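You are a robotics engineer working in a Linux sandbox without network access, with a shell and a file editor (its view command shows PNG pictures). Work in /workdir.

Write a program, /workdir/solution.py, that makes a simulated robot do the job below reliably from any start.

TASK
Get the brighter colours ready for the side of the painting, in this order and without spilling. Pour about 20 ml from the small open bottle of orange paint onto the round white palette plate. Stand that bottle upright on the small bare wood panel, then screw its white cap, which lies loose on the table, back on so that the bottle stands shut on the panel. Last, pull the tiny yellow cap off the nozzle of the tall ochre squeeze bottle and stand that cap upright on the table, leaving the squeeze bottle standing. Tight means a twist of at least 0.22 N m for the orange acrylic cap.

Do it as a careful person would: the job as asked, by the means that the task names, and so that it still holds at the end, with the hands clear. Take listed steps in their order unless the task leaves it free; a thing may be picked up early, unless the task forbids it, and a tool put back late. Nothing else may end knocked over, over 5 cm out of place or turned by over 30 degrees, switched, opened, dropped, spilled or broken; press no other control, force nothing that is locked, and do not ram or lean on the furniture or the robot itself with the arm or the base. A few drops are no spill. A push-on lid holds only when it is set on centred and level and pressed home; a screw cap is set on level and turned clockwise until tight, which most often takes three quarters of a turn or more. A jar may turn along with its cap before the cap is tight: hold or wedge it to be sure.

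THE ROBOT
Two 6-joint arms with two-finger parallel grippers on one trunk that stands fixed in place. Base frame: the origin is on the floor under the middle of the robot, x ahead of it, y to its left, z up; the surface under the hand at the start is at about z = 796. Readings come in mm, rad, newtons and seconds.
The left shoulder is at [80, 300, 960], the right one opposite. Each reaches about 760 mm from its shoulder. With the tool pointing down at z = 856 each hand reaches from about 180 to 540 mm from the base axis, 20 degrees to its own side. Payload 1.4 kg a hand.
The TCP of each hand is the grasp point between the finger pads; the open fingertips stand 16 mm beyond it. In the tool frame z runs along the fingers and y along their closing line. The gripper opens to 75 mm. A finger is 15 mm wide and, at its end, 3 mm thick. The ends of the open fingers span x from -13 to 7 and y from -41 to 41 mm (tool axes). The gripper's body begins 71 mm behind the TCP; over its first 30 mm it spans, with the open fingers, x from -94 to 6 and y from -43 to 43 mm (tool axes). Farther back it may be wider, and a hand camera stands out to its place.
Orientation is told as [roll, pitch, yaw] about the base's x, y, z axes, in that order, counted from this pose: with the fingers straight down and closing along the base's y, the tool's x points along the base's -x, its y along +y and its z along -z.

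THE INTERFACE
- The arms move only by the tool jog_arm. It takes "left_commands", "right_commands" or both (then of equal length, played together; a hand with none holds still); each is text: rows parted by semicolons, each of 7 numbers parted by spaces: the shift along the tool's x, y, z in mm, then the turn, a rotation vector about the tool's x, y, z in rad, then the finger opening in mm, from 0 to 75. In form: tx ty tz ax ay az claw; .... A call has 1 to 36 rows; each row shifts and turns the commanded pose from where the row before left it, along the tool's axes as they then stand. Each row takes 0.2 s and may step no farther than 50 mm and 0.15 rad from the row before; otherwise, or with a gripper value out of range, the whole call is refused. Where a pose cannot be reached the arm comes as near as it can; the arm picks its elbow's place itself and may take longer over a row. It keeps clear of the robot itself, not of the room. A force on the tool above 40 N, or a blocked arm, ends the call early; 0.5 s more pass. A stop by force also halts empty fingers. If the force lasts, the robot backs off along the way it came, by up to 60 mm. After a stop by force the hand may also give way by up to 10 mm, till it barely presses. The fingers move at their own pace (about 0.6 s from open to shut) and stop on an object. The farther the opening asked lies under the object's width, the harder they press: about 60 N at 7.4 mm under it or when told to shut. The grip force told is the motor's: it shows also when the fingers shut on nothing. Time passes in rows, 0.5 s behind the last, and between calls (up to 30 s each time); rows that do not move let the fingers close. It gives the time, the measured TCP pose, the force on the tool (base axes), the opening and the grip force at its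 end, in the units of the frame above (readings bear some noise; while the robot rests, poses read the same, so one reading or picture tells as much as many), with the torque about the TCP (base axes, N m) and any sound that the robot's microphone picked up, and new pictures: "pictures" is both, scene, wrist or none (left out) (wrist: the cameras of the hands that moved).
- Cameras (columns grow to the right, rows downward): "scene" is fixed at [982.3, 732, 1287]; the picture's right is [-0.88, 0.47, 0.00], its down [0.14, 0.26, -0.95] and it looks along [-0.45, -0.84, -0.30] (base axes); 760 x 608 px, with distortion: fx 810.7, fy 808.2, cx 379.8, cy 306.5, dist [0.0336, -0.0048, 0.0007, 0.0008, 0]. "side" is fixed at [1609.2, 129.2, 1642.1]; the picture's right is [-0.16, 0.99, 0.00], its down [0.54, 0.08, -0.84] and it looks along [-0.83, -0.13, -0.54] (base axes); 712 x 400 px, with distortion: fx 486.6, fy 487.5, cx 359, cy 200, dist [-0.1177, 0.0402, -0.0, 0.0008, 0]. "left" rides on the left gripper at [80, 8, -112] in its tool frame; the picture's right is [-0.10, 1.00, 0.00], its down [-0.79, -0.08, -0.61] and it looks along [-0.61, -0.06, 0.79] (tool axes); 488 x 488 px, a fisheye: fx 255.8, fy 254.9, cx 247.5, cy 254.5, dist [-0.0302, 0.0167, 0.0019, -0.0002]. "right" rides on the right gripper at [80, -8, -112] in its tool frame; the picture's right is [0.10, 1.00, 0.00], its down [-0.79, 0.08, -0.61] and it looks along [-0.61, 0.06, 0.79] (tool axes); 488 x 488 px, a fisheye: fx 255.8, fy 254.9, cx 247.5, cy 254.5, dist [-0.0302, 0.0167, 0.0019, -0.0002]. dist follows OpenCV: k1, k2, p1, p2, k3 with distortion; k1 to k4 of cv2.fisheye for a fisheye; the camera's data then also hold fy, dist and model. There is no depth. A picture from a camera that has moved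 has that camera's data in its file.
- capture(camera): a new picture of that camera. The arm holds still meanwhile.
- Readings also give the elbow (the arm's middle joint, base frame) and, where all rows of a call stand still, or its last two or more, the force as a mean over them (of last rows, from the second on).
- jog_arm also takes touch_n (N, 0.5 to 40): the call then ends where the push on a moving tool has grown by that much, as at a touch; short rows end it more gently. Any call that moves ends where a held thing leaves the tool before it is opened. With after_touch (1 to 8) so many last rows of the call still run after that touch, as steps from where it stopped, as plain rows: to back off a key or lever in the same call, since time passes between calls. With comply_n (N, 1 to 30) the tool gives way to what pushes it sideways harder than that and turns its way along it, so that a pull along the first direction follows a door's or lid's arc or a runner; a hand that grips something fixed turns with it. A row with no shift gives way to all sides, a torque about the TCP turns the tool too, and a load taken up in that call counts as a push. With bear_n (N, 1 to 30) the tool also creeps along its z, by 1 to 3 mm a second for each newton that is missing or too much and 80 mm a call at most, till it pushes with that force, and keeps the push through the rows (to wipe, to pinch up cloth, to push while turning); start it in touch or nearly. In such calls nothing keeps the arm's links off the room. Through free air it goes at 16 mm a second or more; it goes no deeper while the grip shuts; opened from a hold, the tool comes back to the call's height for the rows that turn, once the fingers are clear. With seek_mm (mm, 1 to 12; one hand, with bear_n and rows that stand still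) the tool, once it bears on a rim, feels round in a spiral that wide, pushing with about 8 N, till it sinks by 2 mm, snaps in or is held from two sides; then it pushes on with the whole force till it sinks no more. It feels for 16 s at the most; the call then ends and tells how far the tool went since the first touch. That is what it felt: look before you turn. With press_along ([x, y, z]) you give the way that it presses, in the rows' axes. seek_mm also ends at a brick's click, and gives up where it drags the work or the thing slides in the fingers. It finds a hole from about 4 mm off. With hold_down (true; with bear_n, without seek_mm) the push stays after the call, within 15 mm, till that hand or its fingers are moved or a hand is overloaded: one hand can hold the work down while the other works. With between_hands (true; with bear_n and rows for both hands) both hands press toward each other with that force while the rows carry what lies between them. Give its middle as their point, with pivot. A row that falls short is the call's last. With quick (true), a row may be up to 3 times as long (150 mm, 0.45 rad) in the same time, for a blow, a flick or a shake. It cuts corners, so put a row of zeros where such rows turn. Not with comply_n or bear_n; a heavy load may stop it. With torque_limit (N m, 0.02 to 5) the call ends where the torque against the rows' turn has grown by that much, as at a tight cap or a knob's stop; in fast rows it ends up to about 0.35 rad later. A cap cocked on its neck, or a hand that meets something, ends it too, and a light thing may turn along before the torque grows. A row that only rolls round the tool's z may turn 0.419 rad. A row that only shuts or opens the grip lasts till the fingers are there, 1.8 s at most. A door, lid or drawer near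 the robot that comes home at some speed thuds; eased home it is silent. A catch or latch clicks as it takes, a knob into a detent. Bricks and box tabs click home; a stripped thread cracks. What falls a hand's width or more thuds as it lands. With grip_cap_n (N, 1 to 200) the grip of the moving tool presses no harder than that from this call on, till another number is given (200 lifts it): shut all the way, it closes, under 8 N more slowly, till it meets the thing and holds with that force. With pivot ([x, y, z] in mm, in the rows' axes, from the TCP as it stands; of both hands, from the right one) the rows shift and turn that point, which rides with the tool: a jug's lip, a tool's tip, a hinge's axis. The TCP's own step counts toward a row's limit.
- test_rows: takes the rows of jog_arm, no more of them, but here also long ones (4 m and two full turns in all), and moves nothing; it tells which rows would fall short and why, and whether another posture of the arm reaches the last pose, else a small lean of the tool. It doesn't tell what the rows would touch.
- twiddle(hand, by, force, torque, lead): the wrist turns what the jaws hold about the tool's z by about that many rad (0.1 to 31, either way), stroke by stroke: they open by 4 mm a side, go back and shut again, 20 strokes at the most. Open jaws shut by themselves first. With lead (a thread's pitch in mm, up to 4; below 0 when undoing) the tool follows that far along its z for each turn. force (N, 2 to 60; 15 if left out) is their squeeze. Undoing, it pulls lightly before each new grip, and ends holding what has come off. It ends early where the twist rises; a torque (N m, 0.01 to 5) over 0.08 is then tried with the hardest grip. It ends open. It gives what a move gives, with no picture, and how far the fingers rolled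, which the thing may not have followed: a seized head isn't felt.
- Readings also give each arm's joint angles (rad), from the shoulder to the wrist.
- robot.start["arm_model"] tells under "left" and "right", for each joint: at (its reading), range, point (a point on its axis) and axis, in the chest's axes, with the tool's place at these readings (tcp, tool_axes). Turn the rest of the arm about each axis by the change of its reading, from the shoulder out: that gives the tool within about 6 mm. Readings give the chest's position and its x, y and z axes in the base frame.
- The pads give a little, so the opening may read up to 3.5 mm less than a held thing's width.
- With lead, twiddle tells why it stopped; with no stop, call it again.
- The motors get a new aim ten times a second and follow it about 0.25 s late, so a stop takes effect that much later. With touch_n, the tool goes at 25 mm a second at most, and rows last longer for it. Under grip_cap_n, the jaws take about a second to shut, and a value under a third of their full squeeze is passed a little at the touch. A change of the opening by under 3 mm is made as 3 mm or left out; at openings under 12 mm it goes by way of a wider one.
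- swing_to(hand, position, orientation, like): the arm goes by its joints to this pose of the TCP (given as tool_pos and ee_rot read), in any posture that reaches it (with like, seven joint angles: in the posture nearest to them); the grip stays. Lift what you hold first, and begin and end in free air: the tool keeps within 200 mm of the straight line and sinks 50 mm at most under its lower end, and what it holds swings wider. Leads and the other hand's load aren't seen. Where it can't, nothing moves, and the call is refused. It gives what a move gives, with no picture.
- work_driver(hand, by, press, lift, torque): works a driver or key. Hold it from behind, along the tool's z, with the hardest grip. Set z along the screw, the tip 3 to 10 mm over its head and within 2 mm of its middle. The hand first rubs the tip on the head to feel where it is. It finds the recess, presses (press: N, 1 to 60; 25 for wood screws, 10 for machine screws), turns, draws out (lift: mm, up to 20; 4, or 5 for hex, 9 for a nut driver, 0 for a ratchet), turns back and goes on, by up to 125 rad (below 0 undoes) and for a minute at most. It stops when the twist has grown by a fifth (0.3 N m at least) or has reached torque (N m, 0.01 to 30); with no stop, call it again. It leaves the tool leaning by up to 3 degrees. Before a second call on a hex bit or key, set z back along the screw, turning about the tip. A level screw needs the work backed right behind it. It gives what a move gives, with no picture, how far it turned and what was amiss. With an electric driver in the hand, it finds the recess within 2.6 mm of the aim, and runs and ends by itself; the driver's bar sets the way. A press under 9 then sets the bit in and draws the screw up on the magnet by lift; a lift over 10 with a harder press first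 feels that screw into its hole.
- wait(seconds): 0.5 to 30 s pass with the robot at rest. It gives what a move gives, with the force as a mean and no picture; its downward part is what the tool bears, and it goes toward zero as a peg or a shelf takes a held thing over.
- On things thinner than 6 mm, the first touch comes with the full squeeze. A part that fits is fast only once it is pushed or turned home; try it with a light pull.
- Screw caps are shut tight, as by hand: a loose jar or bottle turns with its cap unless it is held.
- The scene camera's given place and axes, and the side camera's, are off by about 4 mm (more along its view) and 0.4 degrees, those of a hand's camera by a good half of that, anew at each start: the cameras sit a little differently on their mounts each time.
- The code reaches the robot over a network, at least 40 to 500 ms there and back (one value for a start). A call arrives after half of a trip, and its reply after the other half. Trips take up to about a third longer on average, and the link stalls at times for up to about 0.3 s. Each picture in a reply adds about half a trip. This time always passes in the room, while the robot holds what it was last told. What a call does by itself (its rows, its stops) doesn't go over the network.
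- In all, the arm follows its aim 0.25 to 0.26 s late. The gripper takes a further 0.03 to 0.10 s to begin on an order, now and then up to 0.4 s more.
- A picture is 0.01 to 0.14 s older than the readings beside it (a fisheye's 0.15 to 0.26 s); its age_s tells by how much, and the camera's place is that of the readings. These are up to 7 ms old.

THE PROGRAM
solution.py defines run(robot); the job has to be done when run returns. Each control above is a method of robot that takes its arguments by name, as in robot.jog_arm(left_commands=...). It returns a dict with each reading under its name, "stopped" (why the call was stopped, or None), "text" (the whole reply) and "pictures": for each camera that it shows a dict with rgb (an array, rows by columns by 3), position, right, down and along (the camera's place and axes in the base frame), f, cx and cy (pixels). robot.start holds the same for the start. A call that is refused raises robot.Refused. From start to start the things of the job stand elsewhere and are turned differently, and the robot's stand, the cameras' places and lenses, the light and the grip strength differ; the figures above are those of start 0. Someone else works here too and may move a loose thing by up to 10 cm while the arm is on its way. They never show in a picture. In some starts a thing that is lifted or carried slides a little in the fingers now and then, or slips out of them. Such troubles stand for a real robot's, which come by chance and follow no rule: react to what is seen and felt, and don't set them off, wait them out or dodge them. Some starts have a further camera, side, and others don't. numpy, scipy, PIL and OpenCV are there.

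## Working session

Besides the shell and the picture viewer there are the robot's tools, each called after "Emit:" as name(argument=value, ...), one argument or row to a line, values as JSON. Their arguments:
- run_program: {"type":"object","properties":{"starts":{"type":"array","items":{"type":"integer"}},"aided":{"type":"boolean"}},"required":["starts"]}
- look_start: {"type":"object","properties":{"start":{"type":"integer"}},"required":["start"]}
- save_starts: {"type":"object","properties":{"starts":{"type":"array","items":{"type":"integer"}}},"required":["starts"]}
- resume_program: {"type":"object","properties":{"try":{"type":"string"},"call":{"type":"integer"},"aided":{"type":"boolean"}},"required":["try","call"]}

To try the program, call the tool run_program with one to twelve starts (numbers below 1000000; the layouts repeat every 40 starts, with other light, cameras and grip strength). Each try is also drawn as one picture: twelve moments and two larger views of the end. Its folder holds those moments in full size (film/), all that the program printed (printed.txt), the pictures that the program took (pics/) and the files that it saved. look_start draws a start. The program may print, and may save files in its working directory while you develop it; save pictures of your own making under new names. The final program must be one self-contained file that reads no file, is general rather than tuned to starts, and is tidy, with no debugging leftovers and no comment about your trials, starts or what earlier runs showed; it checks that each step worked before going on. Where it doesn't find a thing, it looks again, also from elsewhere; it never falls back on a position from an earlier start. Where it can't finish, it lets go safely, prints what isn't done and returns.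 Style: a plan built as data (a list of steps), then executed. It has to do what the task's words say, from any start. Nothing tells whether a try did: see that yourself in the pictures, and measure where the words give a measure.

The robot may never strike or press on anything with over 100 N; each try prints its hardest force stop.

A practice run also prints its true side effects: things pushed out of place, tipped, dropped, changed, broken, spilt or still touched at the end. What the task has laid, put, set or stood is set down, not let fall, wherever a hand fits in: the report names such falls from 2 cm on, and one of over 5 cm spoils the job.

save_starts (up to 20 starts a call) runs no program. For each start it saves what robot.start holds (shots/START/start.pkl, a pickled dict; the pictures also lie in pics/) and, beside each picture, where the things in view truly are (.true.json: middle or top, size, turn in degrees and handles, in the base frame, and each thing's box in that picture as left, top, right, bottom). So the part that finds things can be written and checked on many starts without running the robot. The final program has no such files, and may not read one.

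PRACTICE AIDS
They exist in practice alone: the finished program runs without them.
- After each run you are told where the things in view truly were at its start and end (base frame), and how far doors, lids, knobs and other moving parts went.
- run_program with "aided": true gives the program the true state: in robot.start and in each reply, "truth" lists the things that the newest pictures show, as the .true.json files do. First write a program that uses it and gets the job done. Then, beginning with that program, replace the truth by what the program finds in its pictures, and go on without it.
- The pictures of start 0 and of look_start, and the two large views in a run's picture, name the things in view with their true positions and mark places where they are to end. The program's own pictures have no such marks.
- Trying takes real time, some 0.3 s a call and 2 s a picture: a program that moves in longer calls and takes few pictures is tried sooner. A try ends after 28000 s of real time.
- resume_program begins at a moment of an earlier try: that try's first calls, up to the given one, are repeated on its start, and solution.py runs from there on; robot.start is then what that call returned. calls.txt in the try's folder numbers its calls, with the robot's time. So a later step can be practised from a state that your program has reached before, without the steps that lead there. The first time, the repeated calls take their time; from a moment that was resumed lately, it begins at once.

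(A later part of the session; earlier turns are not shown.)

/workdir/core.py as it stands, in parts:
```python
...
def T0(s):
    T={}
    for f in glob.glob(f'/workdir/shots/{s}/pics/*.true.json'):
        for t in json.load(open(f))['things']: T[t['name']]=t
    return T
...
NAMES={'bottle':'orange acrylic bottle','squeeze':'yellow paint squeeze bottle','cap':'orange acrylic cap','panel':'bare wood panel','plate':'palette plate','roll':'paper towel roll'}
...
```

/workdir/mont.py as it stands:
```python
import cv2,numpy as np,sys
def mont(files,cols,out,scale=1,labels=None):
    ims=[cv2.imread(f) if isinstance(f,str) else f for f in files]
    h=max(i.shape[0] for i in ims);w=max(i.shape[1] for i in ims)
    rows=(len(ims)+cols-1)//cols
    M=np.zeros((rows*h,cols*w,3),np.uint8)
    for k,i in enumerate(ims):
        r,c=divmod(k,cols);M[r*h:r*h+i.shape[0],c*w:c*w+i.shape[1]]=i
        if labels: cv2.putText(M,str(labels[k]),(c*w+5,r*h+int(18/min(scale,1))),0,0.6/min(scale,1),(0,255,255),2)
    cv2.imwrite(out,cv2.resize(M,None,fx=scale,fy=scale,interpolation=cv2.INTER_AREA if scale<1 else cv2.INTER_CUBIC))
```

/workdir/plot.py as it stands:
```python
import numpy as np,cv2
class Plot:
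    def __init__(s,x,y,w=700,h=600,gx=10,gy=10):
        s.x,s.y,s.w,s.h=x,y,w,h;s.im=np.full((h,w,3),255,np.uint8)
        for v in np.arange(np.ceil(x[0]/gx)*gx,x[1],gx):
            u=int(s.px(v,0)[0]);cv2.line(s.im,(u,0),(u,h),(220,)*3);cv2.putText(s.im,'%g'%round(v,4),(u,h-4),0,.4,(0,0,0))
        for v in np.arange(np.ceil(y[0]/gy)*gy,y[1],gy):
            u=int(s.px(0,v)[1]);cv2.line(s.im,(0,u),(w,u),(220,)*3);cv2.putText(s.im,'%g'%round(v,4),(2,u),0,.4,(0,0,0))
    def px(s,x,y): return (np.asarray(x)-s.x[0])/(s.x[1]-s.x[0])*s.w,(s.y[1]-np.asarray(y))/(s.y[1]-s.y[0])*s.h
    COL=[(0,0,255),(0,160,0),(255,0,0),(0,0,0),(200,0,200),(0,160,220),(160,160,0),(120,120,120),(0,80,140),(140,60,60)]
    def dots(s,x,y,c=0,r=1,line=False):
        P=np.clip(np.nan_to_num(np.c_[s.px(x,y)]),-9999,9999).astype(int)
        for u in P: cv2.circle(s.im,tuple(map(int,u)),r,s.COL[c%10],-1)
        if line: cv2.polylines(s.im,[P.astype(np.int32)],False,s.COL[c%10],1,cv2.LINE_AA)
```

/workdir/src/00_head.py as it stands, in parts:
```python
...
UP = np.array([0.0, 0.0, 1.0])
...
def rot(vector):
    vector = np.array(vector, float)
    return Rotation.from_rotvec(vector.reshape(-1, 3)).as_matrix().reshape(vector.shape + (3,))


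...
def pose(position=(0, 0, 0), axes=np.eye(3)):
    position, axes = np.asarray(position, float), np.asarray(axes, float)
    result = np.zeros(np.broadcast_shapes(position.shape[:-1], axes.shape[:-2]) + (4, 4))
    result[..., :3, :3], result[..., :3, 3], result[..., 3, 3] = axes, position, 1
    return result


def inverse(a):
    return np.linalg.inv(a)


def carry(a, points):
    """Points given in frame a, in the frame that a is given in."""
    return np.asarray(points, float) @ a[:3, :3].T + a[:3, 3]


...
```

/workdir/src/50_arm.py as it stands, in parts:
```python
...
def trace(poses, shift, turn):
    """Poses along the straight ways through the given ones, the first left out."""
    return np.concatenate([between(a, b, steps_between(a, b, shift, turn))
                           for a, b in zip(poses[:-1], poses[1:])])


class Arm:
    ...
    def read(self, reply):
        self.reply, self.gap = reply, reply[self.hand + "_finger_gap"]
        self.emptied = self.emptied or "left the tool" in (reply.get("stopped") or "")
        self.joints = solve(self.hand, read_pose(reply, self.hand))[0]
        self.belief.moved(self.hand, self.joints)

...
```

View /workdir/v/a.png

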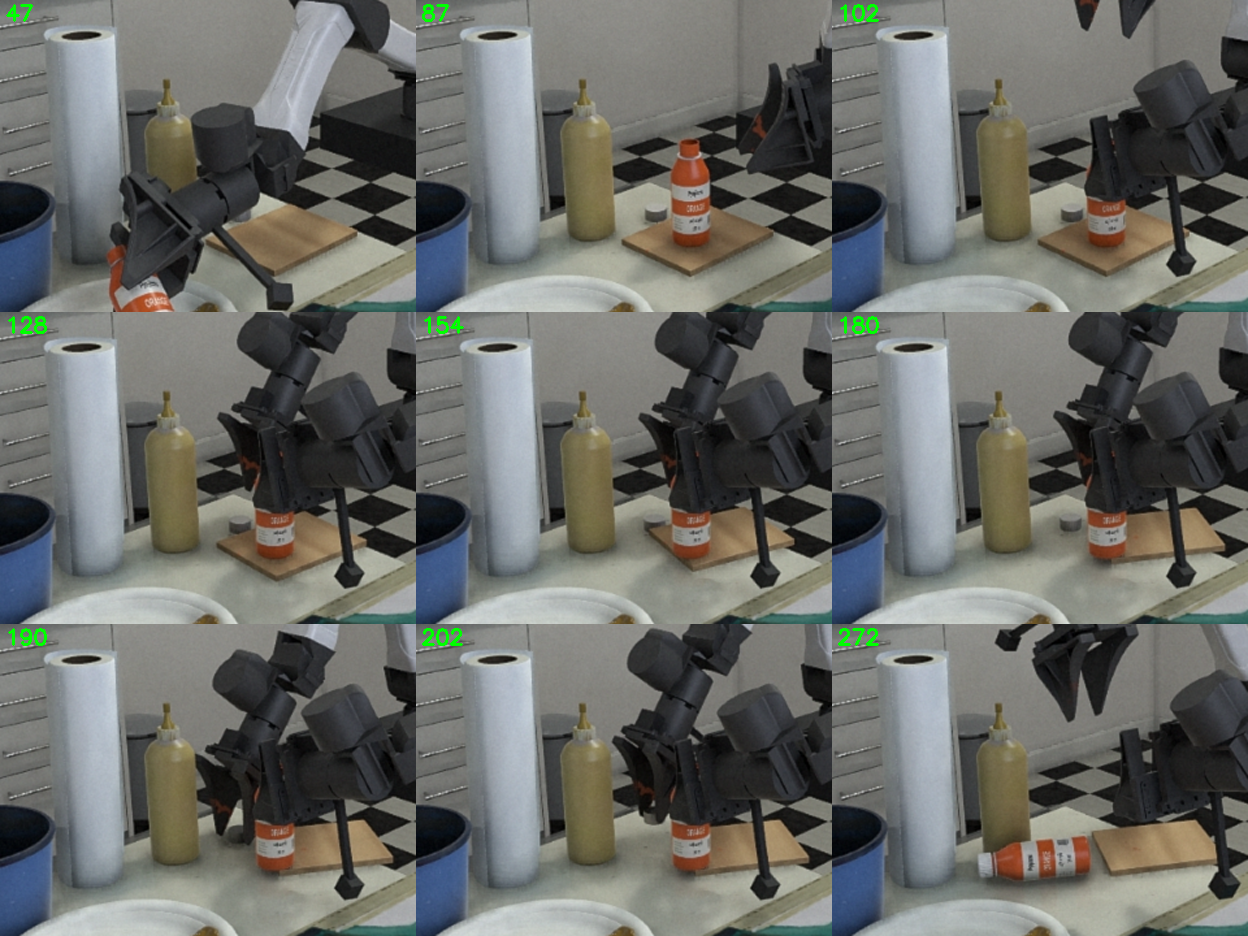

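View /workdir/runs/030_start381/film.png

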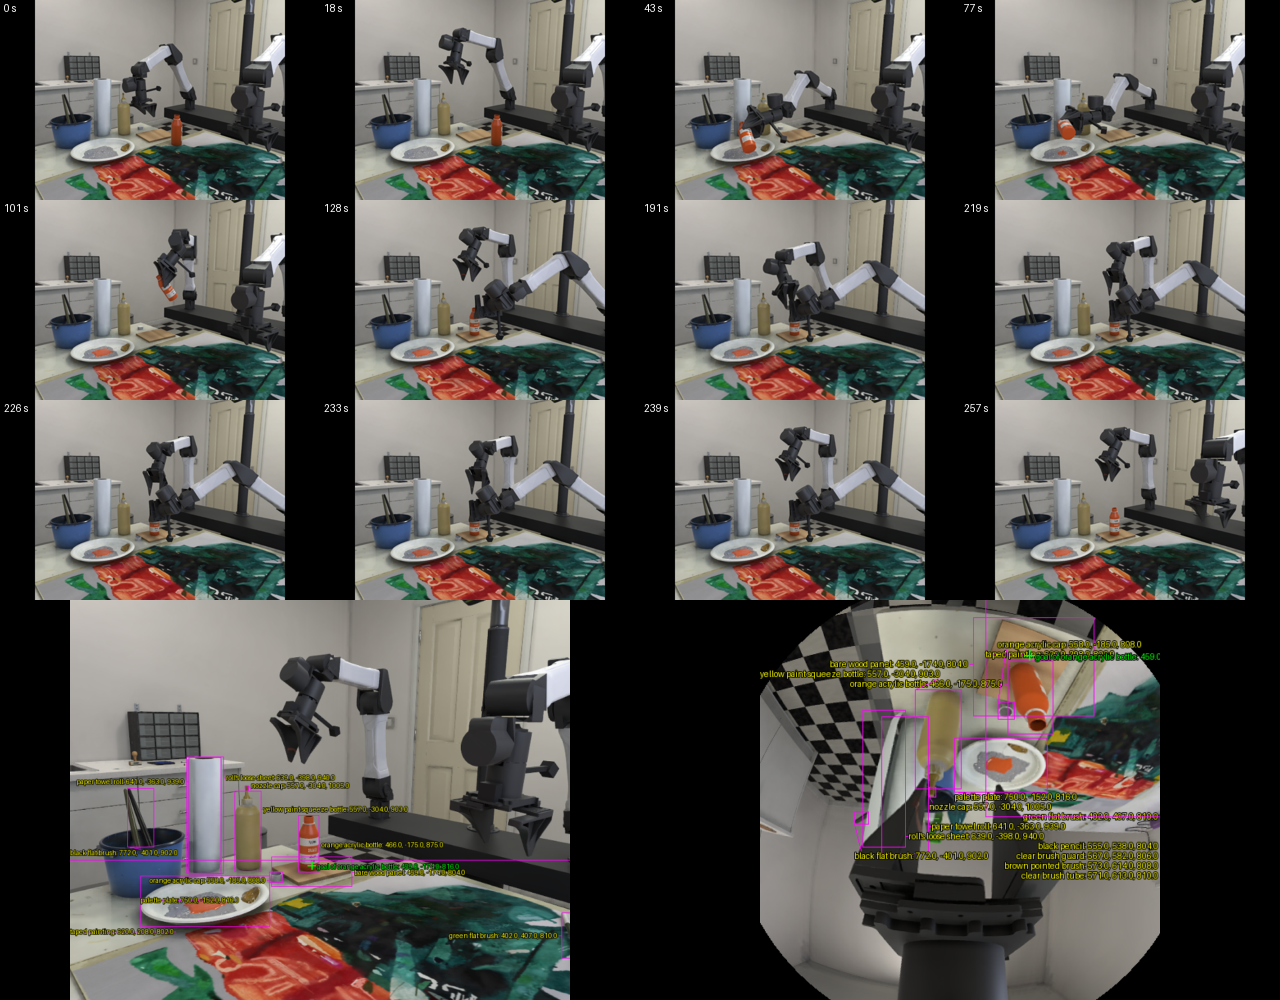

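```bash
cd /workdir; awk '/^== stand the bottle/,/^== take the white cap call 1[5-9]/' runs/030_start381/trace.txt | grep -v "room share\|right right\|left left\|scene squeeze" | cut -c1-200 | sed 's/cmd-q.*gap/gap/; s/ M \[[^]]*\]//' | cut -c1-150
```

```text
== stand the bottle on the panel call 57
   notice #58 right panel no []
   fuse #59 scene panel share 0.74 n 68 [-18.7 -19.5   1.7   1.8   4.5  -0. ] REJECTED
   notice #59 scene panel no [(np.float64(0.39), [383.0, -224.0])]
   route [[400.0, -270.0, 1080.0]]
 #61 r t 95.6 tcp [ 400.6 -269.5 1079.7] gap 47.0 F [3.6, 2.9, -0.2]   off [-0.6 -0.5  0.3 -0.3  0.3  0.1]
   put panel [ 446.3 -177.1  804.5] {}
   notice #62 right panel no [(np.float64(0.65), [446.0, -177.0]), (np.float64(0.36), [390.0, -170.0])]
   route [[420.0, -130.0, 1060.0]]
 #64 r t 99.1 tcp [ 421.5 -127.  1062.4] gap 47.0 F [-0.8, -2.2, -2.2]   off [-1.5 -3.  -2.4 -1.   0.4 -0.2]
   put panel [ 431.6 -176.4  804.5] {}
   fuse #65 right panel share 1.00 n 55 [ 8.6  0.5  0.6  0.5  0.6 -0.2] 
   route [[439.0, -175.0, 942.0]]
 #67 r t 104.0 tcp [ 440.5 -173.9  943.7] gap 47.0 F [-0.7, 0.8, 1.0]   off [-1.8 -1.4 -2.  -0.2  0.6  0.1]
   fuse #68 right bottle share 0.88 n 84 [-0.2 -0.9 -0.1  0.4 -0.   0. ] 
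   fuse #68 right panel share 0.93 n 43 [-6.7  0.9  0.7 -1.2  0.2  0.7] 
 #69 r t 105.9 tcp [ 436.4 -173.3  905.9] gap 47.0 F [-0.5, 0.7, 1.0]   off [-0.7 -0.4 -2.2 -0.6  0.6  0.1]
   fuse #70 right bottle share 0.88 n 84 [-0.6 -0.3  0.3  0.2  0.2  0. ] 
 #71 r t 107.6 tcp [ 436.8 -174.   901.3] gap 47.0 F [-1.9, -2.5, -1.5]   off [-0.8  0.3  0.2 -0.1 -0.   0. ]
 #72 r t 109.0 tcp [ 438.2 -172.3  893.6] gap 47.0 F [0.0, 0.6, 2.0]   off [-2.2 -1.4 -2.1 -0.1  0.5  0.5]
 #73 r t 110.4 tcp [ 438.6 -172.5  892.8] gap 47.0 F [-0.4, -0.3, 3.1]  
 #74 r t 112.0 tcp [ 438.7 -173.2  892.5] gap 75.1 F [-0.4, 0.3, 1.9] {'grip_cap_n': 20} 
   put bottle [ 439.8 -174.9  875.5] {}
 #75 r t 114.4 tcp [ 378.8 -126.2  920.8] gap 75.1 F [-0.8, -2.8, -0.1]   off [ 3.5 -0.4  5.2 -0.4 -0.9  0.8]
   fuse #76 right bottle share 0.96 n 127 [ 1.8  1.2  2.3 -0.1  0.1  0. ] 
-- err  | 84s l[-0. -0. -0. -0.  0.  0.] r[ 0.1  0.1  0.1  5.5  0.8 -0.1]
== hold the bottle with the left hand call 76
   fuse #77 scene bottle share 0.96 n 126 [ 4.2  3.1  1.6  0.6 -0.7  0. ] 
   route [[400.0, -270.0, 1080.0]]
 #78 r t 118.6 tcp [ 401.6 -269.9 1078.8] gap 75.1 F [-2.9, 0.5, -4.3]   off [-1.6 -0.1  1.2  0.1  0.2 -0.4]
   fuse #80 scene bottle share 0.97 n 127 [ 2.4  2.7  1.1  0.8 -0.7 -0. ] 
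   route [[456.0, -94.0, 920.0]]
 #81 l t 124.2 tcp [457.3 -93.9 921.6] gap 75.1 F [-3.1, 1.8, -0.2]   off [-1.7  0.3 -1.9  0.   0.5 -0.2]
   fuse #82 left bottle share 0.90 n 119 [41.1  4.6  2.4  1.   0.3 -0. ] REJECTED
   put bottle [ 482.4 -169.8  871.5] {}
   fuse #82 left bottle share 0.90 n 119 [-0.  -0.   7.1  1.   0.3 -0.1] 
   fuse #83 left bottle share 0.91 n 120 [ 0.   0.4  0.   1.2  0.2 -0.1] 
   fuse #84 scene bottle share 0.89 n 117 [-37.7  -1.2   5.8  -0.3   0.2  -0. ] REJECTED
   fuse #84 scene bottle share 0.88 n 115 [-39.1  -2.8   5.2  -0.1  -0.1   0. ] REJECTED
   put bottle [ 442.1 -173.6  871.5] {}
   fuse #84 scene bottle share 0.89 n 116 [ 1.6  1.8  5.6 -0.  -0.   0. ] 
   route [[490.0, -88.0, 915.0]]
 #85 l t 127.4 tcp [492.6 -87.7 916.6] gap 75.1 F [-6.2, 2.2, 0.4]   off [-2.9  0.1 -1.3  0.1  0.6 -0.4]
   fuse #86 left bottle share 0.89 n 116 [49.9 15.2 -0.9  1.5 -0.4  0.1] REJECTED
   put bottle [ 482.9 -168.9  871.5] {}
   fuse #86 left bottle share 0.89 n 116 [-0.  -0.  -0.1  1.5 -0.4  0.1] 
   fuse #87 left bottle share 0.89 n 116 [-0.1 -0.3  0.1  1.4 -0.4  0.2] 
   fuse #88 scene bottle share 0.76 n 99 [-40.3  -4.1   4.9   0.2  -0.3  -0.1] REJECTED
   notice #88 scene bottle no [(np.float64(0.59), [441.0, -174.0])]
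   route [[490.0, -87.0, 915.0]]
 #89 l t 130.3 tcp [489.9 -86.3 912.2] gap 75.1 F [7.6, -3.0, -1.1]   off [ 0.  -1.1  2.7 -0.  -0.3 -0. ]
   fuse #90 left bottle share 0.91 n 118 [ 0.1 -0.3  1.1  1.2 -0.2 -0. ] 
 #91 l t 132.2 tcp [ 487.6 -111.3  889.1] gap 75.1 F [-4.0, 2.8, 0.3]   off [ 1.4 -1.1 -1.  -0.1 -0.3 -0.1]
   fuse #92 left bottle share 0.92 n 120 [-4.4 -2.7  0.5  0.5 -0.3  0. ] 
 #93 l t 134.4 tcp [ 480.9 -161.2  880.7] gap 75.1 F [-5.0, 4.8, 1.1]   off [ 1.6 -0.2 -0.4  0.1 -0.3 -0. ]
   fuse #94 left bottle share 0.90 n 102 [-3.9 -2.9  2.4  0.7  0.  -0.1] 
 #95 l t 136.2 tcp [ 481.9 -161.6  880.2] gap 75.1 F [-5.1, 4.7, 0.4]   off [ 0.6  1.   0.2 -0.5  0.3  0.3]
   fuse #96 left bottle share 0.91 n 102 [-1.3 -1.5  0.7  0.9 -0.1 -0.2] 
 #97 l t 138.3 tcp [ 482.2 -160.9  880.8] gap 47.3 F [1.3, 0.1, 0.3] {'grip_cap_n': 45} 
-- err  | 34s l[ 0.8 -0.2  0.1  0.1  2.8  1.8] r[ 0.1  0.1  0.1  5.5  0.9 -0.2]
== take the white cap call 97
   fuse #98 right cap share 0.90 n 76 [-7.2  0.8 -4.2 -0.1 -0.6 -0. ] 
   notice #99 scene bottle no [(np.float64(0.12), [442.0, -175.0])]
   route [[394.0, -315.0, 884.0]]
 #100 r t 141.7 tcp [ 394.3 -314.6  884.5] gap 49.9 F [0.1, 0.4, 2.4]   off [-0.8 -0.6 -0.2 -0.2 -0.7  0.5]
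   fuse #101 right cap share 0.89 n 75 [-2.5  1.7 -2.1 -1.1 -0.5 -0.4] 
 #102 r t 143.7 tcp [ 417.5 -310.   839.7] gap 49.9 F [-3.7, 0.2, 0.7]   off [ 2.  -2.   2.9  0.1 -0.3 -0.3]
   fuse #103 right cap share 0.85 n 71 [-3.3  2.6  1.4 -1.1  0.7 -0.1] 
 #104 r t 145.4 tcp [ 425.7 -310.2  818.9] gap 49.9 F [-0.5, -0.1, 1.6]   off [ 0.4 -0.   0.1  0.2  0.2 -0.1]
   fuse #105 right cap share 0.82 n 69 [-5.  -0.6  1.9 -2.  -1.4 -0.1] 
 #106 r t 147.1 tcp [ 426.1 -311.2  818.4] gap 49.9 F [2.0, 0.0, -0.7]   off [-1.3  0.9  1.   0.   0.5 -0. ]
 #107 r t 148.5 tcp [ 423.8 -309.5  818.8] gap 49.9 F [1.1, -1.2, -2.3]   off [ 1.  -0.8  0.6 -0.1 -0.4 -0. ]
 #108 r t 149.9 tcp [ 424.7 -310.3  820.3] gap 49.9 F [2.0, 0.0, -1.3]   off [ 0.2 -0.  -0.8 -0.1 -0.1  0.2]
   fuse #109 right cap share 0.80 n 67 [-2.6 -0.8  1.8 -1.7 -1.8 -0.7] 
 #110 r t 151.8 tcp [ 424.9 -309.7  819.5] gap 28.7 F [5.5, -0.6, -0.3] {'grip_cap_n': 30} 
   put cap [ 430.7 -309.9  808.4] ('right',)
 #111 r t 153.4 tcp [ 422.  -310.   848.9] gap 28.7 F [0.9, -0.1, -3.2]   off [ 2.9 -0.3  0.6  0.1 -0.4  0.2]
   fuse #112 right cap share 0.85 n 45 [-0.3  0.5  0.1 -0.   0.4 -0. ] 
-- err  | 22s l[ 0.8 -0.2  0.1  0.1  2.8  1.8] r[ 0.1  0.1 -0.1  5.7  0.9 -0.1]
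== set the white cap on the neck call 112
   notice #113 scene bottle no [(np.float64(0.1), [443.0, -175.0])]
   route [[460.0, -192.0, 1016.0], [480.0, -173.0, 987.0]]
 #114 r t 160.7 tcp [ 479.8 -173.6  987.4] gap 28.7 F [-5.8, -0.6, -2.5]   off [ 0.6  0.5  0.1 -0.1  0.2 -0.3]
 #115 r t 162.1 tcp [ 480.7 -172.1  986.6] gap 28.7 F [-3.8, 0.0, -1.9]   off [-0.3 -1.   0.8  0.  -0.1 -0.1]
   fuse #116 right cap share 1.00 n 53 [-1.4 -3.1  0.8  0.1 -1.   0. ] 
 #117 r t 163.8 tcp [ 481.2 -171.7  968.4] gap 28.7 F [2.8, 0.5, 2.7]   off [-0.  -0.8  4.   0.2 -0.4 -0.1]
   fuse #118 right cap share 1.00 n 52 [ 0.  -2.2  0.7 -0.  -0.5  0. ] 
 #119 r t 165.5 tcp [ 480.8 -172.7  964.6] gap 28.7 F [5.5, -0.6, 2.2]   off [ 0.3  0.7 -1.3  0.3  0.1 -0.4]
   fuse #120 right cap share 1.00 n 52 [-0.3 -1.7  0.4  0.  -0.4  0. ] 
 #121 r t 167.2 tcp [ 480.8 -172.8  963.6] gap 28.7 F [3.1, -0.4, 2.1]   off [ 0.4  1.1 -1.4  0.2  0.   0.1]
 #122 r t 168.6 tcp [ 480.7 -172.6  962.8] gap 28.7 F [0.3, -1.0, 2.7]   off [ 0.5  0.9 -0.5  0.2  0.4  0.3]
 #123 r t 170.0 tcp [ 480.6 -172.8  962.4] gap 28.7 F [-5.6, 0.1, -0.4]   off [ 0.6  1.  -0.1  0.2 -0.1  0.1]
 #124 r t 171.4 tcp [ 481.3 -172.6  962.6] gap 28.7 F [0.7, -1.4, 2.4]   off [-0.1  0.9 -0.3  0.2 -0.3  0.1]
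 #125 r t 173.2 tcp [ 483.4 -173.5  954.8] gap 28.7 F [4.5, -2.6, 9.1]   off [ -2.2   1.7 -10.5  -0.7   0.6   0.3]
   fuse #126 right cap share 1.00 n 52 [-0.4 -1.7  0.6 -0.1 -0.4 -0. ] 
 #127 r t 175.5 tcp [ 482.  -172.6  964.4] gap 28.7 F [3.5, 0.3, 1.5]   off [-0.9 -0.3 -2.2 -0.   0.3  0.1]
 #128 r t 176.9 tcp [ 480.5 -173.3  959. ] gap 28.7 F [-1.2, -0.9, -0.3]   off [ 0.6  0.4  3.2  0.1 -0.1 -0. ]
 #129 r t 178.3 tcp [ 481.8 -173.8  965.2] gap 28.7 F [-4.7, -0.5, -2.1]   off [-0.7  0.8 -3.  -0.1  0.2 -0.1]
 #130 r t 179.7 tcp [ 480.5 -172.3  961.3] gap 28.7 F [2.9, -0.5, 1.6]   off [ 0.6 -0.6  0.8 -0.1 -0.  -0.1]
 #131 r t 181.1 tcp [ 480.5 -172.4  961.2] gap 28.7 F [-0.4, -0.7, 0.4]   off [ 0.6 -0.5  0.9 -0.1 -0.  -0.1]
 #132 r t 182.9 tcp [ 482.3 -175.4  952.2] gap 28.7 F [2.7, -2.2, 6.6]   off [-1.2  2.4 -8.  -0.3  0.5  0.3]
   fuse #133 right cap share 1.00 n 51 [-0.3 -1.5  0.5  0.1 -0.3  0. ] 
 #134 r t 185.1 tcp [ 481.2 -171.9  959.1] gap 28.7 F [-0.4, -2.5, 1.5]   off [ 0.5  2.1  3.   0.1 -0.4  0.1]
 #135 r t 186.5 tcp [ 481.2 -171.4  961.3] gap 28.7 F [-4.3, -1.2, -1.9]   off [ 0.5  1.7  0.7  0.4 -0.4  0.1]
 #136 r t 187.9 tcp [ 481.4 -171.1  961.7] gap 28.7 F [2.6, -1.6, 0.3]   off [ 0.3  1.4  0.4  0.4 -0.3  0.2]
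 #137 r t 189.3 tcp [ 481.3 -171.1  961.7] gap 28.7 F [2.6, -1.9, 1.2]   off [ 0.5  1.4  0.3  0.3 -0.   0.2]
 #138 r t 190.7 tcp [ 481.3 -171.   961.5] gap 28.7 F [-1.9, -2.6, -1.1]   off [0.5 1.2 0.6 0.4 0.  0.1]
 #139 r t 192.5 tcp [ 482.9 -171.8  955.3] gap 28.7 F [5.7, -2.8, 7.3]   off [ -1.1   2.1 -11.3  -0.3   0.7   0.7]
   fuse #140 right cap share 1.00 n 52 [ 0.  -1.1  0.5  0.1 -0.2  0. ] 
 #141 r t 194.8 tcp [ 481.9 -172.7  963.3] gap 28.7 F [3.4, -0.8, 1.2]   off [-1.  -1.3 -1.4 -0.1  0.5  0.1]
 #142 r t 196.2 tcp [ 480.1 -173.5  962.5] gap 28.7 F [-1.2, 0.4, 0.6]   off [ 0.8 -0.5 -0.6 -0.1  0.1 -0.1]
 #143 r t 197.6 tcp [ 480.3 -174.   961.5] gap 28.7 F [-4.0, 0.0, -0.7]   off [ 0.5  0.1  0.4 -0.1  0.  -0.1]
 #144 r t 199.4 tcp [ 482.6 -177.8  947.5] gap 28.7 F [3.7, -2.1, 4.3]   off [-1.8  3.8 -3.6  0.1  0.5  0.4]
   fuse #145 right cap share 1.00 n 52 [-0.3 -1.1  0.6  0.1 -0.3  0. ] 
-- err  | 57s l[ 0.8 -0.2  0.1  0.1  2.8  1.8] r[ 0.1  0.1 -0.1  5.6  0.8 -0.1]
== screw the white cap tight call 145
 #146 r t 201.3 tcp [ 484.8 -178.5  946.6] gap 41.5 F [2.1, -0.6, 1.5] {'grip_cap_n': 20} 
   put cap [ 485.1 -175.2  937.2] {}
 #147 r t 202.7 tcp [ 485.3 -181.4  946. ] gap 41.5 F [-5.9, 0.3, -2.5]   off [-1.6 -0.1  2.5  0.1  0.3 -0.1]
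 #148 r t 205.5 tcp [ 485.3 -181.   948. ] gap 41.5 F [-0.3, 0.4, 0.6]   off [-0.8 -0.7  0.5 -0.2  0.  -0.1]
 #150 r t 207.3 tcp [ 485.6 -180.9  948.4] gap 0.3 F [1.4, 0.0, 0.2] {'grip_cap_n': 50} 
 #151 r t 208.9 tcp [ 485.6 -180.8  948.5] gap 42.3 F [1.1, 1.0, 1.2] {'grip_cap_n': 200} 
 #152 r t 211.3 tcp [ 479.8 -217.3 1011.7] gap 42.3 F [-8.1, 1.4, -3.5]   off [ 1.7  0.8  1.9 -0.1 -0.1 -0. ]
FAILED the fingers missed the cap
-- err  | 11s l[ 0.8 -0.2  0.1  0.1  2.8  1.8] r[ 0.1  0.1 -0.1  5.5  0.7 -0.2]
== take the white cap call 152
```

```bash
cd /workdir; grep -n "left room\|left left\|panel\|^==\|-- err" runs/030_start381/trace.txt | head -64 | cut -c1-150; cat runs/030_start381/*.txt | grep -i "true\|panel" | head -5; ls runs/030_start381
```

```text
1:== find the things call 0
2:   fuse #0 left left share 0.99 n 117 [-0.2 -2.  -0.6  0.4 -0.3 -0.1] 
11:   put panel [ 436.8 -207.7  804.5] {}
12:   notice #0 scene panel no [(np.float64(0.5), [437.0, -208.0]), (np.float64(0.24), [449.0, -196.0])]
18:   put panel [ 454.5 -177.1  804.5] {}
19:   fuse #0 right panel share 1.00 n 66 [-0.1  0.8 -0.7 -0.8 -0.7 -0. ] 
34:   fuse #4 right panel share 1.00 n 92 [ 4.2  2.1 -1.7 -1.8 -1.6 -0.2] 
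47:   fuse #7 right panel share 1.00 n 74 [ 2.9 -1.2 -0.2 -0.2  1.   0. ] 
60:   fuse #10 right panel share 1.00 n 92 [-1.7  0.5  3.  -4.1 -0.7 -0.5] 
69:-- err  | 40s l[-0. -0. -0. -0.  0.  0.] r[-0.2 -0.3  0.3  4.2  0.5 -0.4]
70:== take the orange bottle call 11
91:-- err  | 17s l[-0. -0. -0. -0.  0.  0.] r[0.1 0.2 0.3 4.6 0.3 0. ]
92:== pour 20 ml on the plate call 21
156:-- err  | 612s l[-0. -0. -0. -0.  0.  0.] r[ 0.   0.1  0.2  5.4  0.6 -0. ]
157:== stand the bottle on the panel call 57
159:   notice #58 right panel no []
160:   fuse #59 scene panel share 0.74 n 68 [-18.7 -19.5   1.7   1.8   4.5  -0. ] REJECTED
161:   notice #59 scene panel no [(np.float64(0.39), [383.0, -224.0])]
166:   put panel [ 446.3 -177.1  804.5] {}
167:   notice #62 right panel no [(np.float64(0.65), [446.0, -177.0]), (np.float64(0.36), [390.0, -170.0])]
172:   put panel [ 431.6 -176.4  804.5] {}
173:   fuse #65 right panel share 1.00 n 55 [ 8.6  0.5  0.6  0.5  0.6 -0.2] 
179:   fuse #68 right panel share 0.93 n 43 [-6.7  0.9  0.7 -1.2  0.2  0.7] 
192:-- err  | 84s l[-0. -0. -0. -0.  0.  0.] r[ 0.1  0.1  0.1  5.5  0.8 -0.1]
193:== hold the bottle with the left hand call 76
204:   fuse #82 left left share 1.00 n 118 [-1.  -1.2  1.  -0.3  0.1  0. ] 
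205:   fuse #82 left room share 0.36 n 127 [ 0.  -0.   0.  -1.   3.3 -6.3] 
209:   fuse #83 left left share 1.00 n 118 [-0.4 -0.6  0.5 -0.3 -0.1  0.1] 
210:   fuse #83 left room share 0.30 n 105 [ 0.  -0.   0.   1.1 -0.3  3.4] REJECTED
219:   fuse #86 left left share 1.00 n 118 [-0.2 -0.4  0.1 -0.2  0.   0.1] 
220:   fuse #86 left room share 0.32 n 98 [0.  0.  0.  0.7 1.1 1.6] 
224:   fuse #87 left left share 1.00 n 118 [-0.2 -0.3  0.1 -0.2  0.   0.1] 
225:   fuse #87 left room share 0.31 n 95 [ 0.   0.  -0.   0.4 -1.2  4.2] REJECTED
232:   fuse #90 left left share 1.00 n 118 [-0.2 -0.1  0.2 -0.3 -0.   0.1] 
233:   fuse #90 left room share 0.38 n 117 [ 0.   0.   0.   0.1 -0.8 -0.9] 
236:   fuse #92 left left share 1.00 n 118 [ 0.   0.3  0.1 -0.3 -0.   0.1] 
237:   fuse #92 left room share 0.38 n 111 [ 0.  -0.  -0.   0.1  0.3  2.5] 
240:   fuse #94 left left share 1.00 n 118 [ 0.1 -0.   0.1 -0.3 -0.   0.1] 
241:   fuse #94 left room share 0.34 n 97 [ 0.   0.   0.  -0.3 -0.1 -2.8] 
244:   fuse #96 left left share 1.00 n 118 [-0.2 -0.2  0.  -0.3  0.   0.1] 
245:   fuse #96 left room share 0.35 n 99 [ 0.   0.   0.  -0.1  0.4 -3.2] REJECTED
248:-- err  | 34s l[ 0.8 -0.2  0.1  0.1  2.8  1.8] r[ 0.1  0.1  0.1  5.5  0.9 -0.2]
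249:== take the white cap call 97
275:-- err  | 22s l[ 0.8 -0.2  0.1  0.1  2.8  1.8] r[ 0.1  0.1 -0.1  5.7  0.9 -0.1]
276:== set the white cap on the neck call 112
319:-- err  | 57s l[ 0.8 -0.2  0.1  0.1  2.8  1.8] r[ 0.1  0.1 -0.1  5.6  0.8 -0.1]
320:== screw the white cap tight call 145
330:-- err  | 11s l[ 0.8 -0.2  0.1  0.1  2.8  1.8] r[ 0.1  0.1 -0.1  5.5  0.7 -0.2]
331:== take the white cap call 152
377:-- err  | 34s l[ 0.8 -0.2  0.1  0.1  2.8  1.8] r[ 0.1  0.2 -0.1  5.5  0.7 -0.2]
378:== take the white cap call 173
429:-- err  | 38s l[ 0.8 -0.2  0.1  0.1  2.8  1.8] r[ 0.1  0.2 -0.1  5.5  0.7 -0.2]
430:== take the white cap call 198
434:-- err  | 2s l[ 0.8 -0.2  0.1  0.1  2.8  1.8] r[ 0.1  0.2 -0.1  5.4  0.7 -0.2]
435:== take the white cap call 199
439:-- err  | 1s l[ 0.8 -0.2  0.1  0.1  2.8  1.8] r[ 0.1  0.2 -0.1  5.4  0.7 -0.2]
440:== take the white cap call 200
444:-- err  | 1s l[ 0.8 -0.2  0.1  0.1  2.8  1.8] r[ 0.1  0.2 -0.1  5.4  0.7 -0.2]
   put panel [ 436.8 -207.7  804.5] {}
   notice #0 scene panel no [(np.float64(0.5), [437.0, -208.0]), (np.float64(0.24), [449.0, -196.0])]
   put panel [ 454.5 -177.1  804.5] {}
   fuse #0 right panel share 1.00 n 66 [-0.1  0.8 -0.7 -0.8 -0.7 -0. ] 
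   fuse #4 right panel share 1.00 n 92 [ 4.2  2.1 -1.7 -1.8 -1.6 -0.2] 
calls.txt
film
film.png
log.pkl
pics
printed.txt
solution.py
trace.txt
```

```bash
cd /workdir; for d in runs/02[4-9]_* runs/030_*; do echo -n "${d:5} "; awk '/^== hold the bottle/,/^-- err/' $d/trace.txt | awk '/left room/&&!r{r=$0} /left bottle/&&!b{b=$0} /^-- err/{e=$0} END{sub(/.*share/,"",r);sub(/.*\[/,"[",b);sub(/.*s l/,"l",e);sub(/ r\[.*/,"",e);print r,"|",b,"|",e}' | sed 's/-\?0\.  *-\?0\.  *-\?0\. //; s/  */ /g'; done 2>/dev/null | cut -c1-170
```

```text
024_start202  0.39 n 129 [ -0.8 2.1 0.3] | [-10. -4.7 6.1 0.5 0.1 -0. ] | l[0.4 0.6 0.1 0.2 0.6 2.7]
024_start218  0.36 n 120 [ -0.8 3.9 -2.5] | [ 3.4 6.7 4.7 0.9 0.1 -0. ] | l[-0.1 0.2 -0.1 -0.6 1.5 2.6]
024_start220  0.35 n 122 [ 0.1 0.2 1.8] | [ 6.4 2.4 5.8 0.5 -0. -0. ] | l[-0.4 0.1 0. -0.8 2.1 1.1]
024_start223  0.39 n 130 [ -1.8 -0.3 -0.5] | [-9.4 -6.3 5.4 0.8 -0.2 0. ] | l[0.5 0.8 0.1 0.8 0.5 1.2]
024_start224  0.32 n 120 [ -0.1 -0.2 -1.2] | [ 2.8 -7.1 6.2 0.5 -1.1 -0. ] | l[ 0.4 0.7 0.3 1.2 1.1 -4.1]
024_start226  0.39 n 125 [ -0.7 -3.1 -1.9] | [ 1.7 -8.5 2.4 0.6 -0.1 -0. ] | l[ 0.4 0.2 0.2 0.8 0.1 -2.2]
024_start228  0.37 n 114 [ -2.2 1.5 0. ] | [ 9. -0.1 7.9 0.8 -0.2 0. ] | l[-0.2 0.7 0.3 1.1 0.7 2.3]
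024_start229  0.40 n 134 [ 0.8 -1.2 5. ] REJECTED | [15. -2.3 2.4 1.1 -0.6 0. ] | l[-0. -0.5 0.3 0.4 1.5 -0.5]
024_start231  0.33 n 100 [ -1.8 -2.5 -0.5] | [-4.6 -5.9 0.5 1.5 -0.1 0. ] | l[ 0.3 0.5 0.2 0.9 0.6 -1. ]
024_start234  0.34 n 114 [ -1.2 0.2 0.6] | [-15.1 -15.5 7.7 1.4 -0.5 -0. ] | l[ 1. 0.7 0.2 1.2 -0.3 2.3]
024_start235  0.37 n 115 [ -0.2 3.3 -10.2] REJECTED | [-10. -1.2 2.9 1.4 3.3 -0.1] | l[ 0.3 0.3 -0. -0.2 -0.2 3.5]
024_start239  0.37 n 114 [ -1. 0.7 -0.7] | [-2.3 -1.3 -4.2 2.6 -0. -0. ] | l[ 0.3 0.1 -0. -0.1 -0. 0.8]
025_start241  0.34 n 109 [ -1.6 -2.1 -1.7] | [-2.6 -3.2 3.9 0.5 0.7 -0. ] | l[ 0.1 0.6 0.1 0.5 0.9 -1. ]
025_start242  0.42 n 141 [ -0.9 2.3 0.1] | [-4.9 -0. 6.3 0.2 0.1 -0. ] | l[0.2 0.6 0. 0.1 0.6 2.6]
025_start243  0.41 n 130 [ -0.1 -0.2 0.5] | [-3.2 -8.9 2.8 1.1 -0.1 -0. ] | l[ 0.3 0.3 0.1 0.5 -0.4 0.7]
025_start246  0.35 n 124 [ 2.2 4.6 -1.1] | [13.4 0.2 -0.6 1.1 -0.1 -0. ] | l[-0.2 -0.8 -0. -0.9 -0. 2.6]
025_start247  0.45 n 153 [ -3.5 -1.3 -0.8] | [-14.6 -4.7 12.8 0.6 0.2 -0. ] | l[0.6 1.4 0.1 1.5 1.5 1.3]
025_start250  | | 
025_start252  0.32 n 109 [ -0.8 3.7 -2.3] | [19.4 12.5 4.4 0.5 0.2 -0. ] | l[-0.6 -0.2 0.1 0.1 1.6 2.1]
025_start255  0.38 n 111 [ -0.3 -1.3 1.7] | [ 6.9 -11.2 4.3 0.3 0.4 -0. ] | l[-0.2 0.3 0.2 0.2 1.3 -1.7]
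025_start264  0.34 n 123 [ -0.8 -1.5 0.1] | [ 0. -9.8 5.1 0. -0.2 -0. ] | l[ 0.2 0.8 0.3 1.3 0.9 -4.4]
025_start268  0.36 n 99 [ -2.7 1. -0.2] | [ 9.6 0.5 6.5 1. -0.2 -0. ] | l[-0.2 0.7 0.3 1.1 0.5 1.9]
025_start276  0.33 n 102 [ 0.2 1.6 -1.1] | [ 5.4 0.7 -2.5 0.1 0.1 0. ] | l[-0. -0.3 -0.1 -0.4 0.2 0.7]
025_start304  0.33 n 127 [ -0.4 -1.1 0.3] | [-4. -8.1 3.6 -0.2 -0.2 -0. ] | l[ 0.3 0.8 0.2 1.2 1. -4.4]
027_start247  | | 
028_start320  0.33 n 104 [ 2. -3.7 -2.2] | [ 5. -4.3 -2.1 1. 0. 0. ] | l[ 0.2 -0.1 0.1 -0.2 0.6 -4.4]
028_start321  0.35 n 108 [ -1.8 -1.7 -2.2] | [ 1.2 -0.8 2. 0.6 0.1 -0. ] | l[ 0.2 0.4 0.1 0.6 1.1 -1.2]
028_start325  0.38 n 121 [ 3.1 4.4 -0.2] | [32.1 -5.3 -1.1 0.9 0.6 -0. ] | l[-0.6 -1.5 0.5 -1.4 -0.2 0.9]
028_start327  0.40 n 122 [ -3.4 -0.6 -0.9] | [-12.1 -3.7 12. 0.4 -0.1 0. ] | l[0.5 1.3 0.1 1.5 1.3 1.7]
028_start329  0.29 n 83 [ -0.6 -1.9 -0.2] | [ 8.1 -5.9 3.8 0.7 0.2 -0. ] | l[ 0. 0.4 0.3 1.1 -0.6 -0.4]
028_start330  0.37 n 116 [ 2.1 -0.9 -2.1] | [22.5 -2.9 -2.2 2.9 0. 0. ] | l[-0.2 -0.7 0.2 -0.2 -0.6 -2. ]
028_start332  0.36 n 127 [ -1. 3.6 -5. ] | [23.2 13.9 4.3 0.6 0.2 -0. ] | l[-0.5 -0.1 0.1 -0.3 1.8 1.8]
028_start333  0.32 n 98 [ -0. 4.3 -1.3] | [ 0.6 -3.7 0.9 0.3 -0.4 0. ] | l[ 0.3 -0.1 -0. -0.6 0.2 2.8]
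028_start337  0.35 n 109 [ -1. -3.7 -0.5] | [-16.2 -10.5 0.4 0.2 -0.1 0. ] | l[ 0.8 0.6 0. 0.8 0.1 -1.6]
028_start338  0.38 n 119 [ -0.6 3.8 3.9] | [-11.8 4.7 3.4 1.1 -0.2 -0. ] | l[-0.4 0.9 -0.3 -1. -0.3 4. ]
028_start339  0.36 n 117 [ -1.2 2.3 1.5] | [ 0.7 -6.7 9.2 0.4 0.1 -0. ] | l[ 0.2 0.7 0.2 0.6 -0.4 3.5]
028_start344  0.35 n 132 [ -0.5 -1.2 -0.5] | [ 0.2 -11.8 4.1 -0.3 -0.4 -0. ] | l[ 0.4 0.7 0.3 1.4 0.8 -4.2]
029_start1  | | 
029_start12  | | 
029_start19  | | 
029_start6  | | 
030_start364  0.44 n 148 [ -2.1 -3.7 -0. ] | [-15.1 -11.5 7.4 1.2 -0.1 -0. ] | l[ 0.8 1.2 0.2 1.7 0. -0.4]
030_start368  0.33 n 115 [ -0.1 6.6 -2. ] | [ 4.6 8.1 4.2 1. -0. -0. ] | l[-0.1 -0. -0.1 -0.9 1.8 4.3]
030_start374  0.33 n 97 [ -1.4 0.9 -5.6] | [16.8 1.1 -0.4 0.5 -0.6 0. ] | l[ 0.1 -0.2 0.2 0.1 1.8 -1. ]
030_start376  0.36 n 115 [ -3. -1.7 -1.5] | [-11.1 -1.4 6.2 0.8 -0.2 0. ] | l[0.4 1. 0.1 1.1 1.4 0.2]
030_start380  0.35 n 117 [ 0.1 1.7 -0.5] | [ 5.4 5.9 3.8 0.4 0.7 -0. ] | l[-0.3 0.1 0. -0.2 0.6 1.3]
030_start381  0.36 n 127 [ -1. 3.3 -6.3] | [41.1 4.6 2.4 1. 0.3 -0. ] REJECTED | l[ 0.8 -0.2 0.1 0.1 2.8 1.8]
030_start382  0.36 n 107 [ -2. -0.4 3.3] REJECTED | [17.2 5.4 7.9 -0.7 -0. 0. ] | l[-0.6 -0.3 -0. -1.4 2.3 -0.7]
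030_start383  0.38 n 127 [ -2.1 -0.3 0.1] | [-11.4 -7.3 3.3 0.7 0. -0. ] | l[0.5 0.7 0.1 1.1 0.4 1.5]
030_start384  0.31 n 114 [ -0.6 -1. -1.1] | [ 0.3 -6. 3.9 -0.8 -0.4 -0. ] | l[ 0.3 0.8 0.3 1.2 0.7 -4.3]
030_start385  0.37 n 127 [ 0. -1.7 -1.1] | [ 2.8 -7.7 0.9 0.9 0.2 0. ] | l[ 0.1 0.2 0.2 0.3 0.4 -1.5]
030_start387  0.41 n 125 [ -2.5 -0.1 -1. ] | [12.5 -7.4 7.1 1. -0.3 0. ] | l[0.1 0.5 0.5 1.7 0.3 1.1]
030_start388  0.38 n 115 [ -2.5 0.9 -0. ] | [ 9.4 -1.4 6.8 0.4 -0.1 -0. ] | l[-0.2 0.7 0.3 1.3 0.3 2.1]
```

```bash
cd /workdir; cat > t72.py <<'E'
import glob,re,numpy as np
np.set_printoptions(suppress=True,precision=1,linewidth=170)
rows=[]
for d in sorted(glob.glob('runs/02[4-9]_*/trace.txt')+glob.glob('runs/030_*/trace.txt')):
    L=open(d).read().split('\n');step=''
    for i,l in enumerate(L):
        if l.startswith('=='): step=l[3:20]
        if l.startswith('   route') and ' off [' in L[i+1]:
            o=np.array(L[i+1].split('off [')[1].rstrip(']').split(),float);rows.append((d[5:17],step,L[i+1].split()[1],np.linalg.norm(o[:3]),np.linalg.norm(o[3:])))
for st in sorted({r[1] for r in rows}):
    a=np.array([r[3:] for r in rows if r[1]==st and '388' not in r[0]]);print(st,len(a),np.percentile(a[:,0],[50,90,99,100]),np.percentile(a[:,1],[50,90,99,100]))
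print([(r[0],r[1][:12],r[2],round(r[3]),round(r[4],1)) for r in rows if (r[3]>11 or r[4]>2) and '388' not in r[0]])
E
python3 t72.py
cat > t73.py <<'E'
from core import *
out=[]
for s in range(40):
    t=T0(s);p=t[NAMES['panel']];c=np.array(t[NAMES['cap']]['centre'])
    l=carry(inverse(pose(p['centre'],rot(UP*np.radians(p['yaw'])))),c);out.append((s,round(np.linalg.norm(np.maximum(np.abs(l[:2])-[63.5,76],0)))))
print(sorted(out,key=lambda e:e[1]))
E
python3 t73.py
```

```text
dump call 50 1 [3.1 3.1 3.1 3.1] [0.5 0.5 0.5 0.5]
dump call 51 2 [1.9 2.8 3.  3. ] [0.9 1.1 1.2 1.2]
dump call 52 1 [2.1 2.1 2.1 2.1] [0.2 0.2 0.2 0.2]
find the things c 150 [1.5 3.  3.8 4.2] [0.4 0.6 0.8 0.9]
hold the bottle w 95 [2.1 3.2 4.1 4.3] [0.4 0.8 1.2 1.2]
let go of the bot 45 [ 5.6  9.5 12.1 13.2] [1.5 2.  2.3 2.4]
pour 20 ml on the 50 [5.4 7.7 8.8 9.2] [0.8 1.2 1.6 1.7]
pull the yellow c 78 [2.5 4.1 5.  5. ] [0.5 0.8 1.2 1.3]
set the white cap 47 [2.5 4.1 4.5 4.6] [0.5 0.9 1.2 1.3]
stand the bottle  60 [2.4 4.  5.2 5.8] [0.7 1.2 1.5 1.6]
stand the yellow  43 [1.8 3.1 5.1 6.1] [1.2 1.5 1.6 1.6]
take the hands aw 41 [1.8 3.9 4.8 5.1] [0.5 1.3 1.5 1.5]
take the orange b 54 [2.4 3.8 4.8 5.1] [0.4 0.6 1.1 1.3]
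take the white ca 59 [2.2 3.8 4.3 4.4] [0.8 1.2 1.4 1.6]
[('024_start228', 'let go of th', 'l', 6, np.float64(2.0)), ('024_start229', 'let go of th', 'l', 11, np.float64(2.4)), ('024_start234', 'let go of th', 'l', 6, np.float64(2.2)), ('025_start268', 'let go of th', 'l', 9, np.float64(2.2)), ('030_start384', 'let go of th', 'l', 13, np.float64(2.0))]
[(28, 29), (11, 33), (1, 34), (32, 35), (22, 37), (31, 37), (24, 40), (5, 41), (9, 41), (12, 43), (14, 45), (35, 46), (27, 47), (26, 48), (2, 49), (3, 49), (4, 49), (7, 49), (10, 49), (16, 49), (17, 49), (20, 49), (23, 49), (25, 49), (29, 49), (33, 49), (37, 49), (39, 49), (18, 50), (6, 54), (0, 55), (19, 56), (34, 56), (15, 57), (13, 60), (36, 61), (8, 62), (30, 68), (21, 73), (38, 82)]
```

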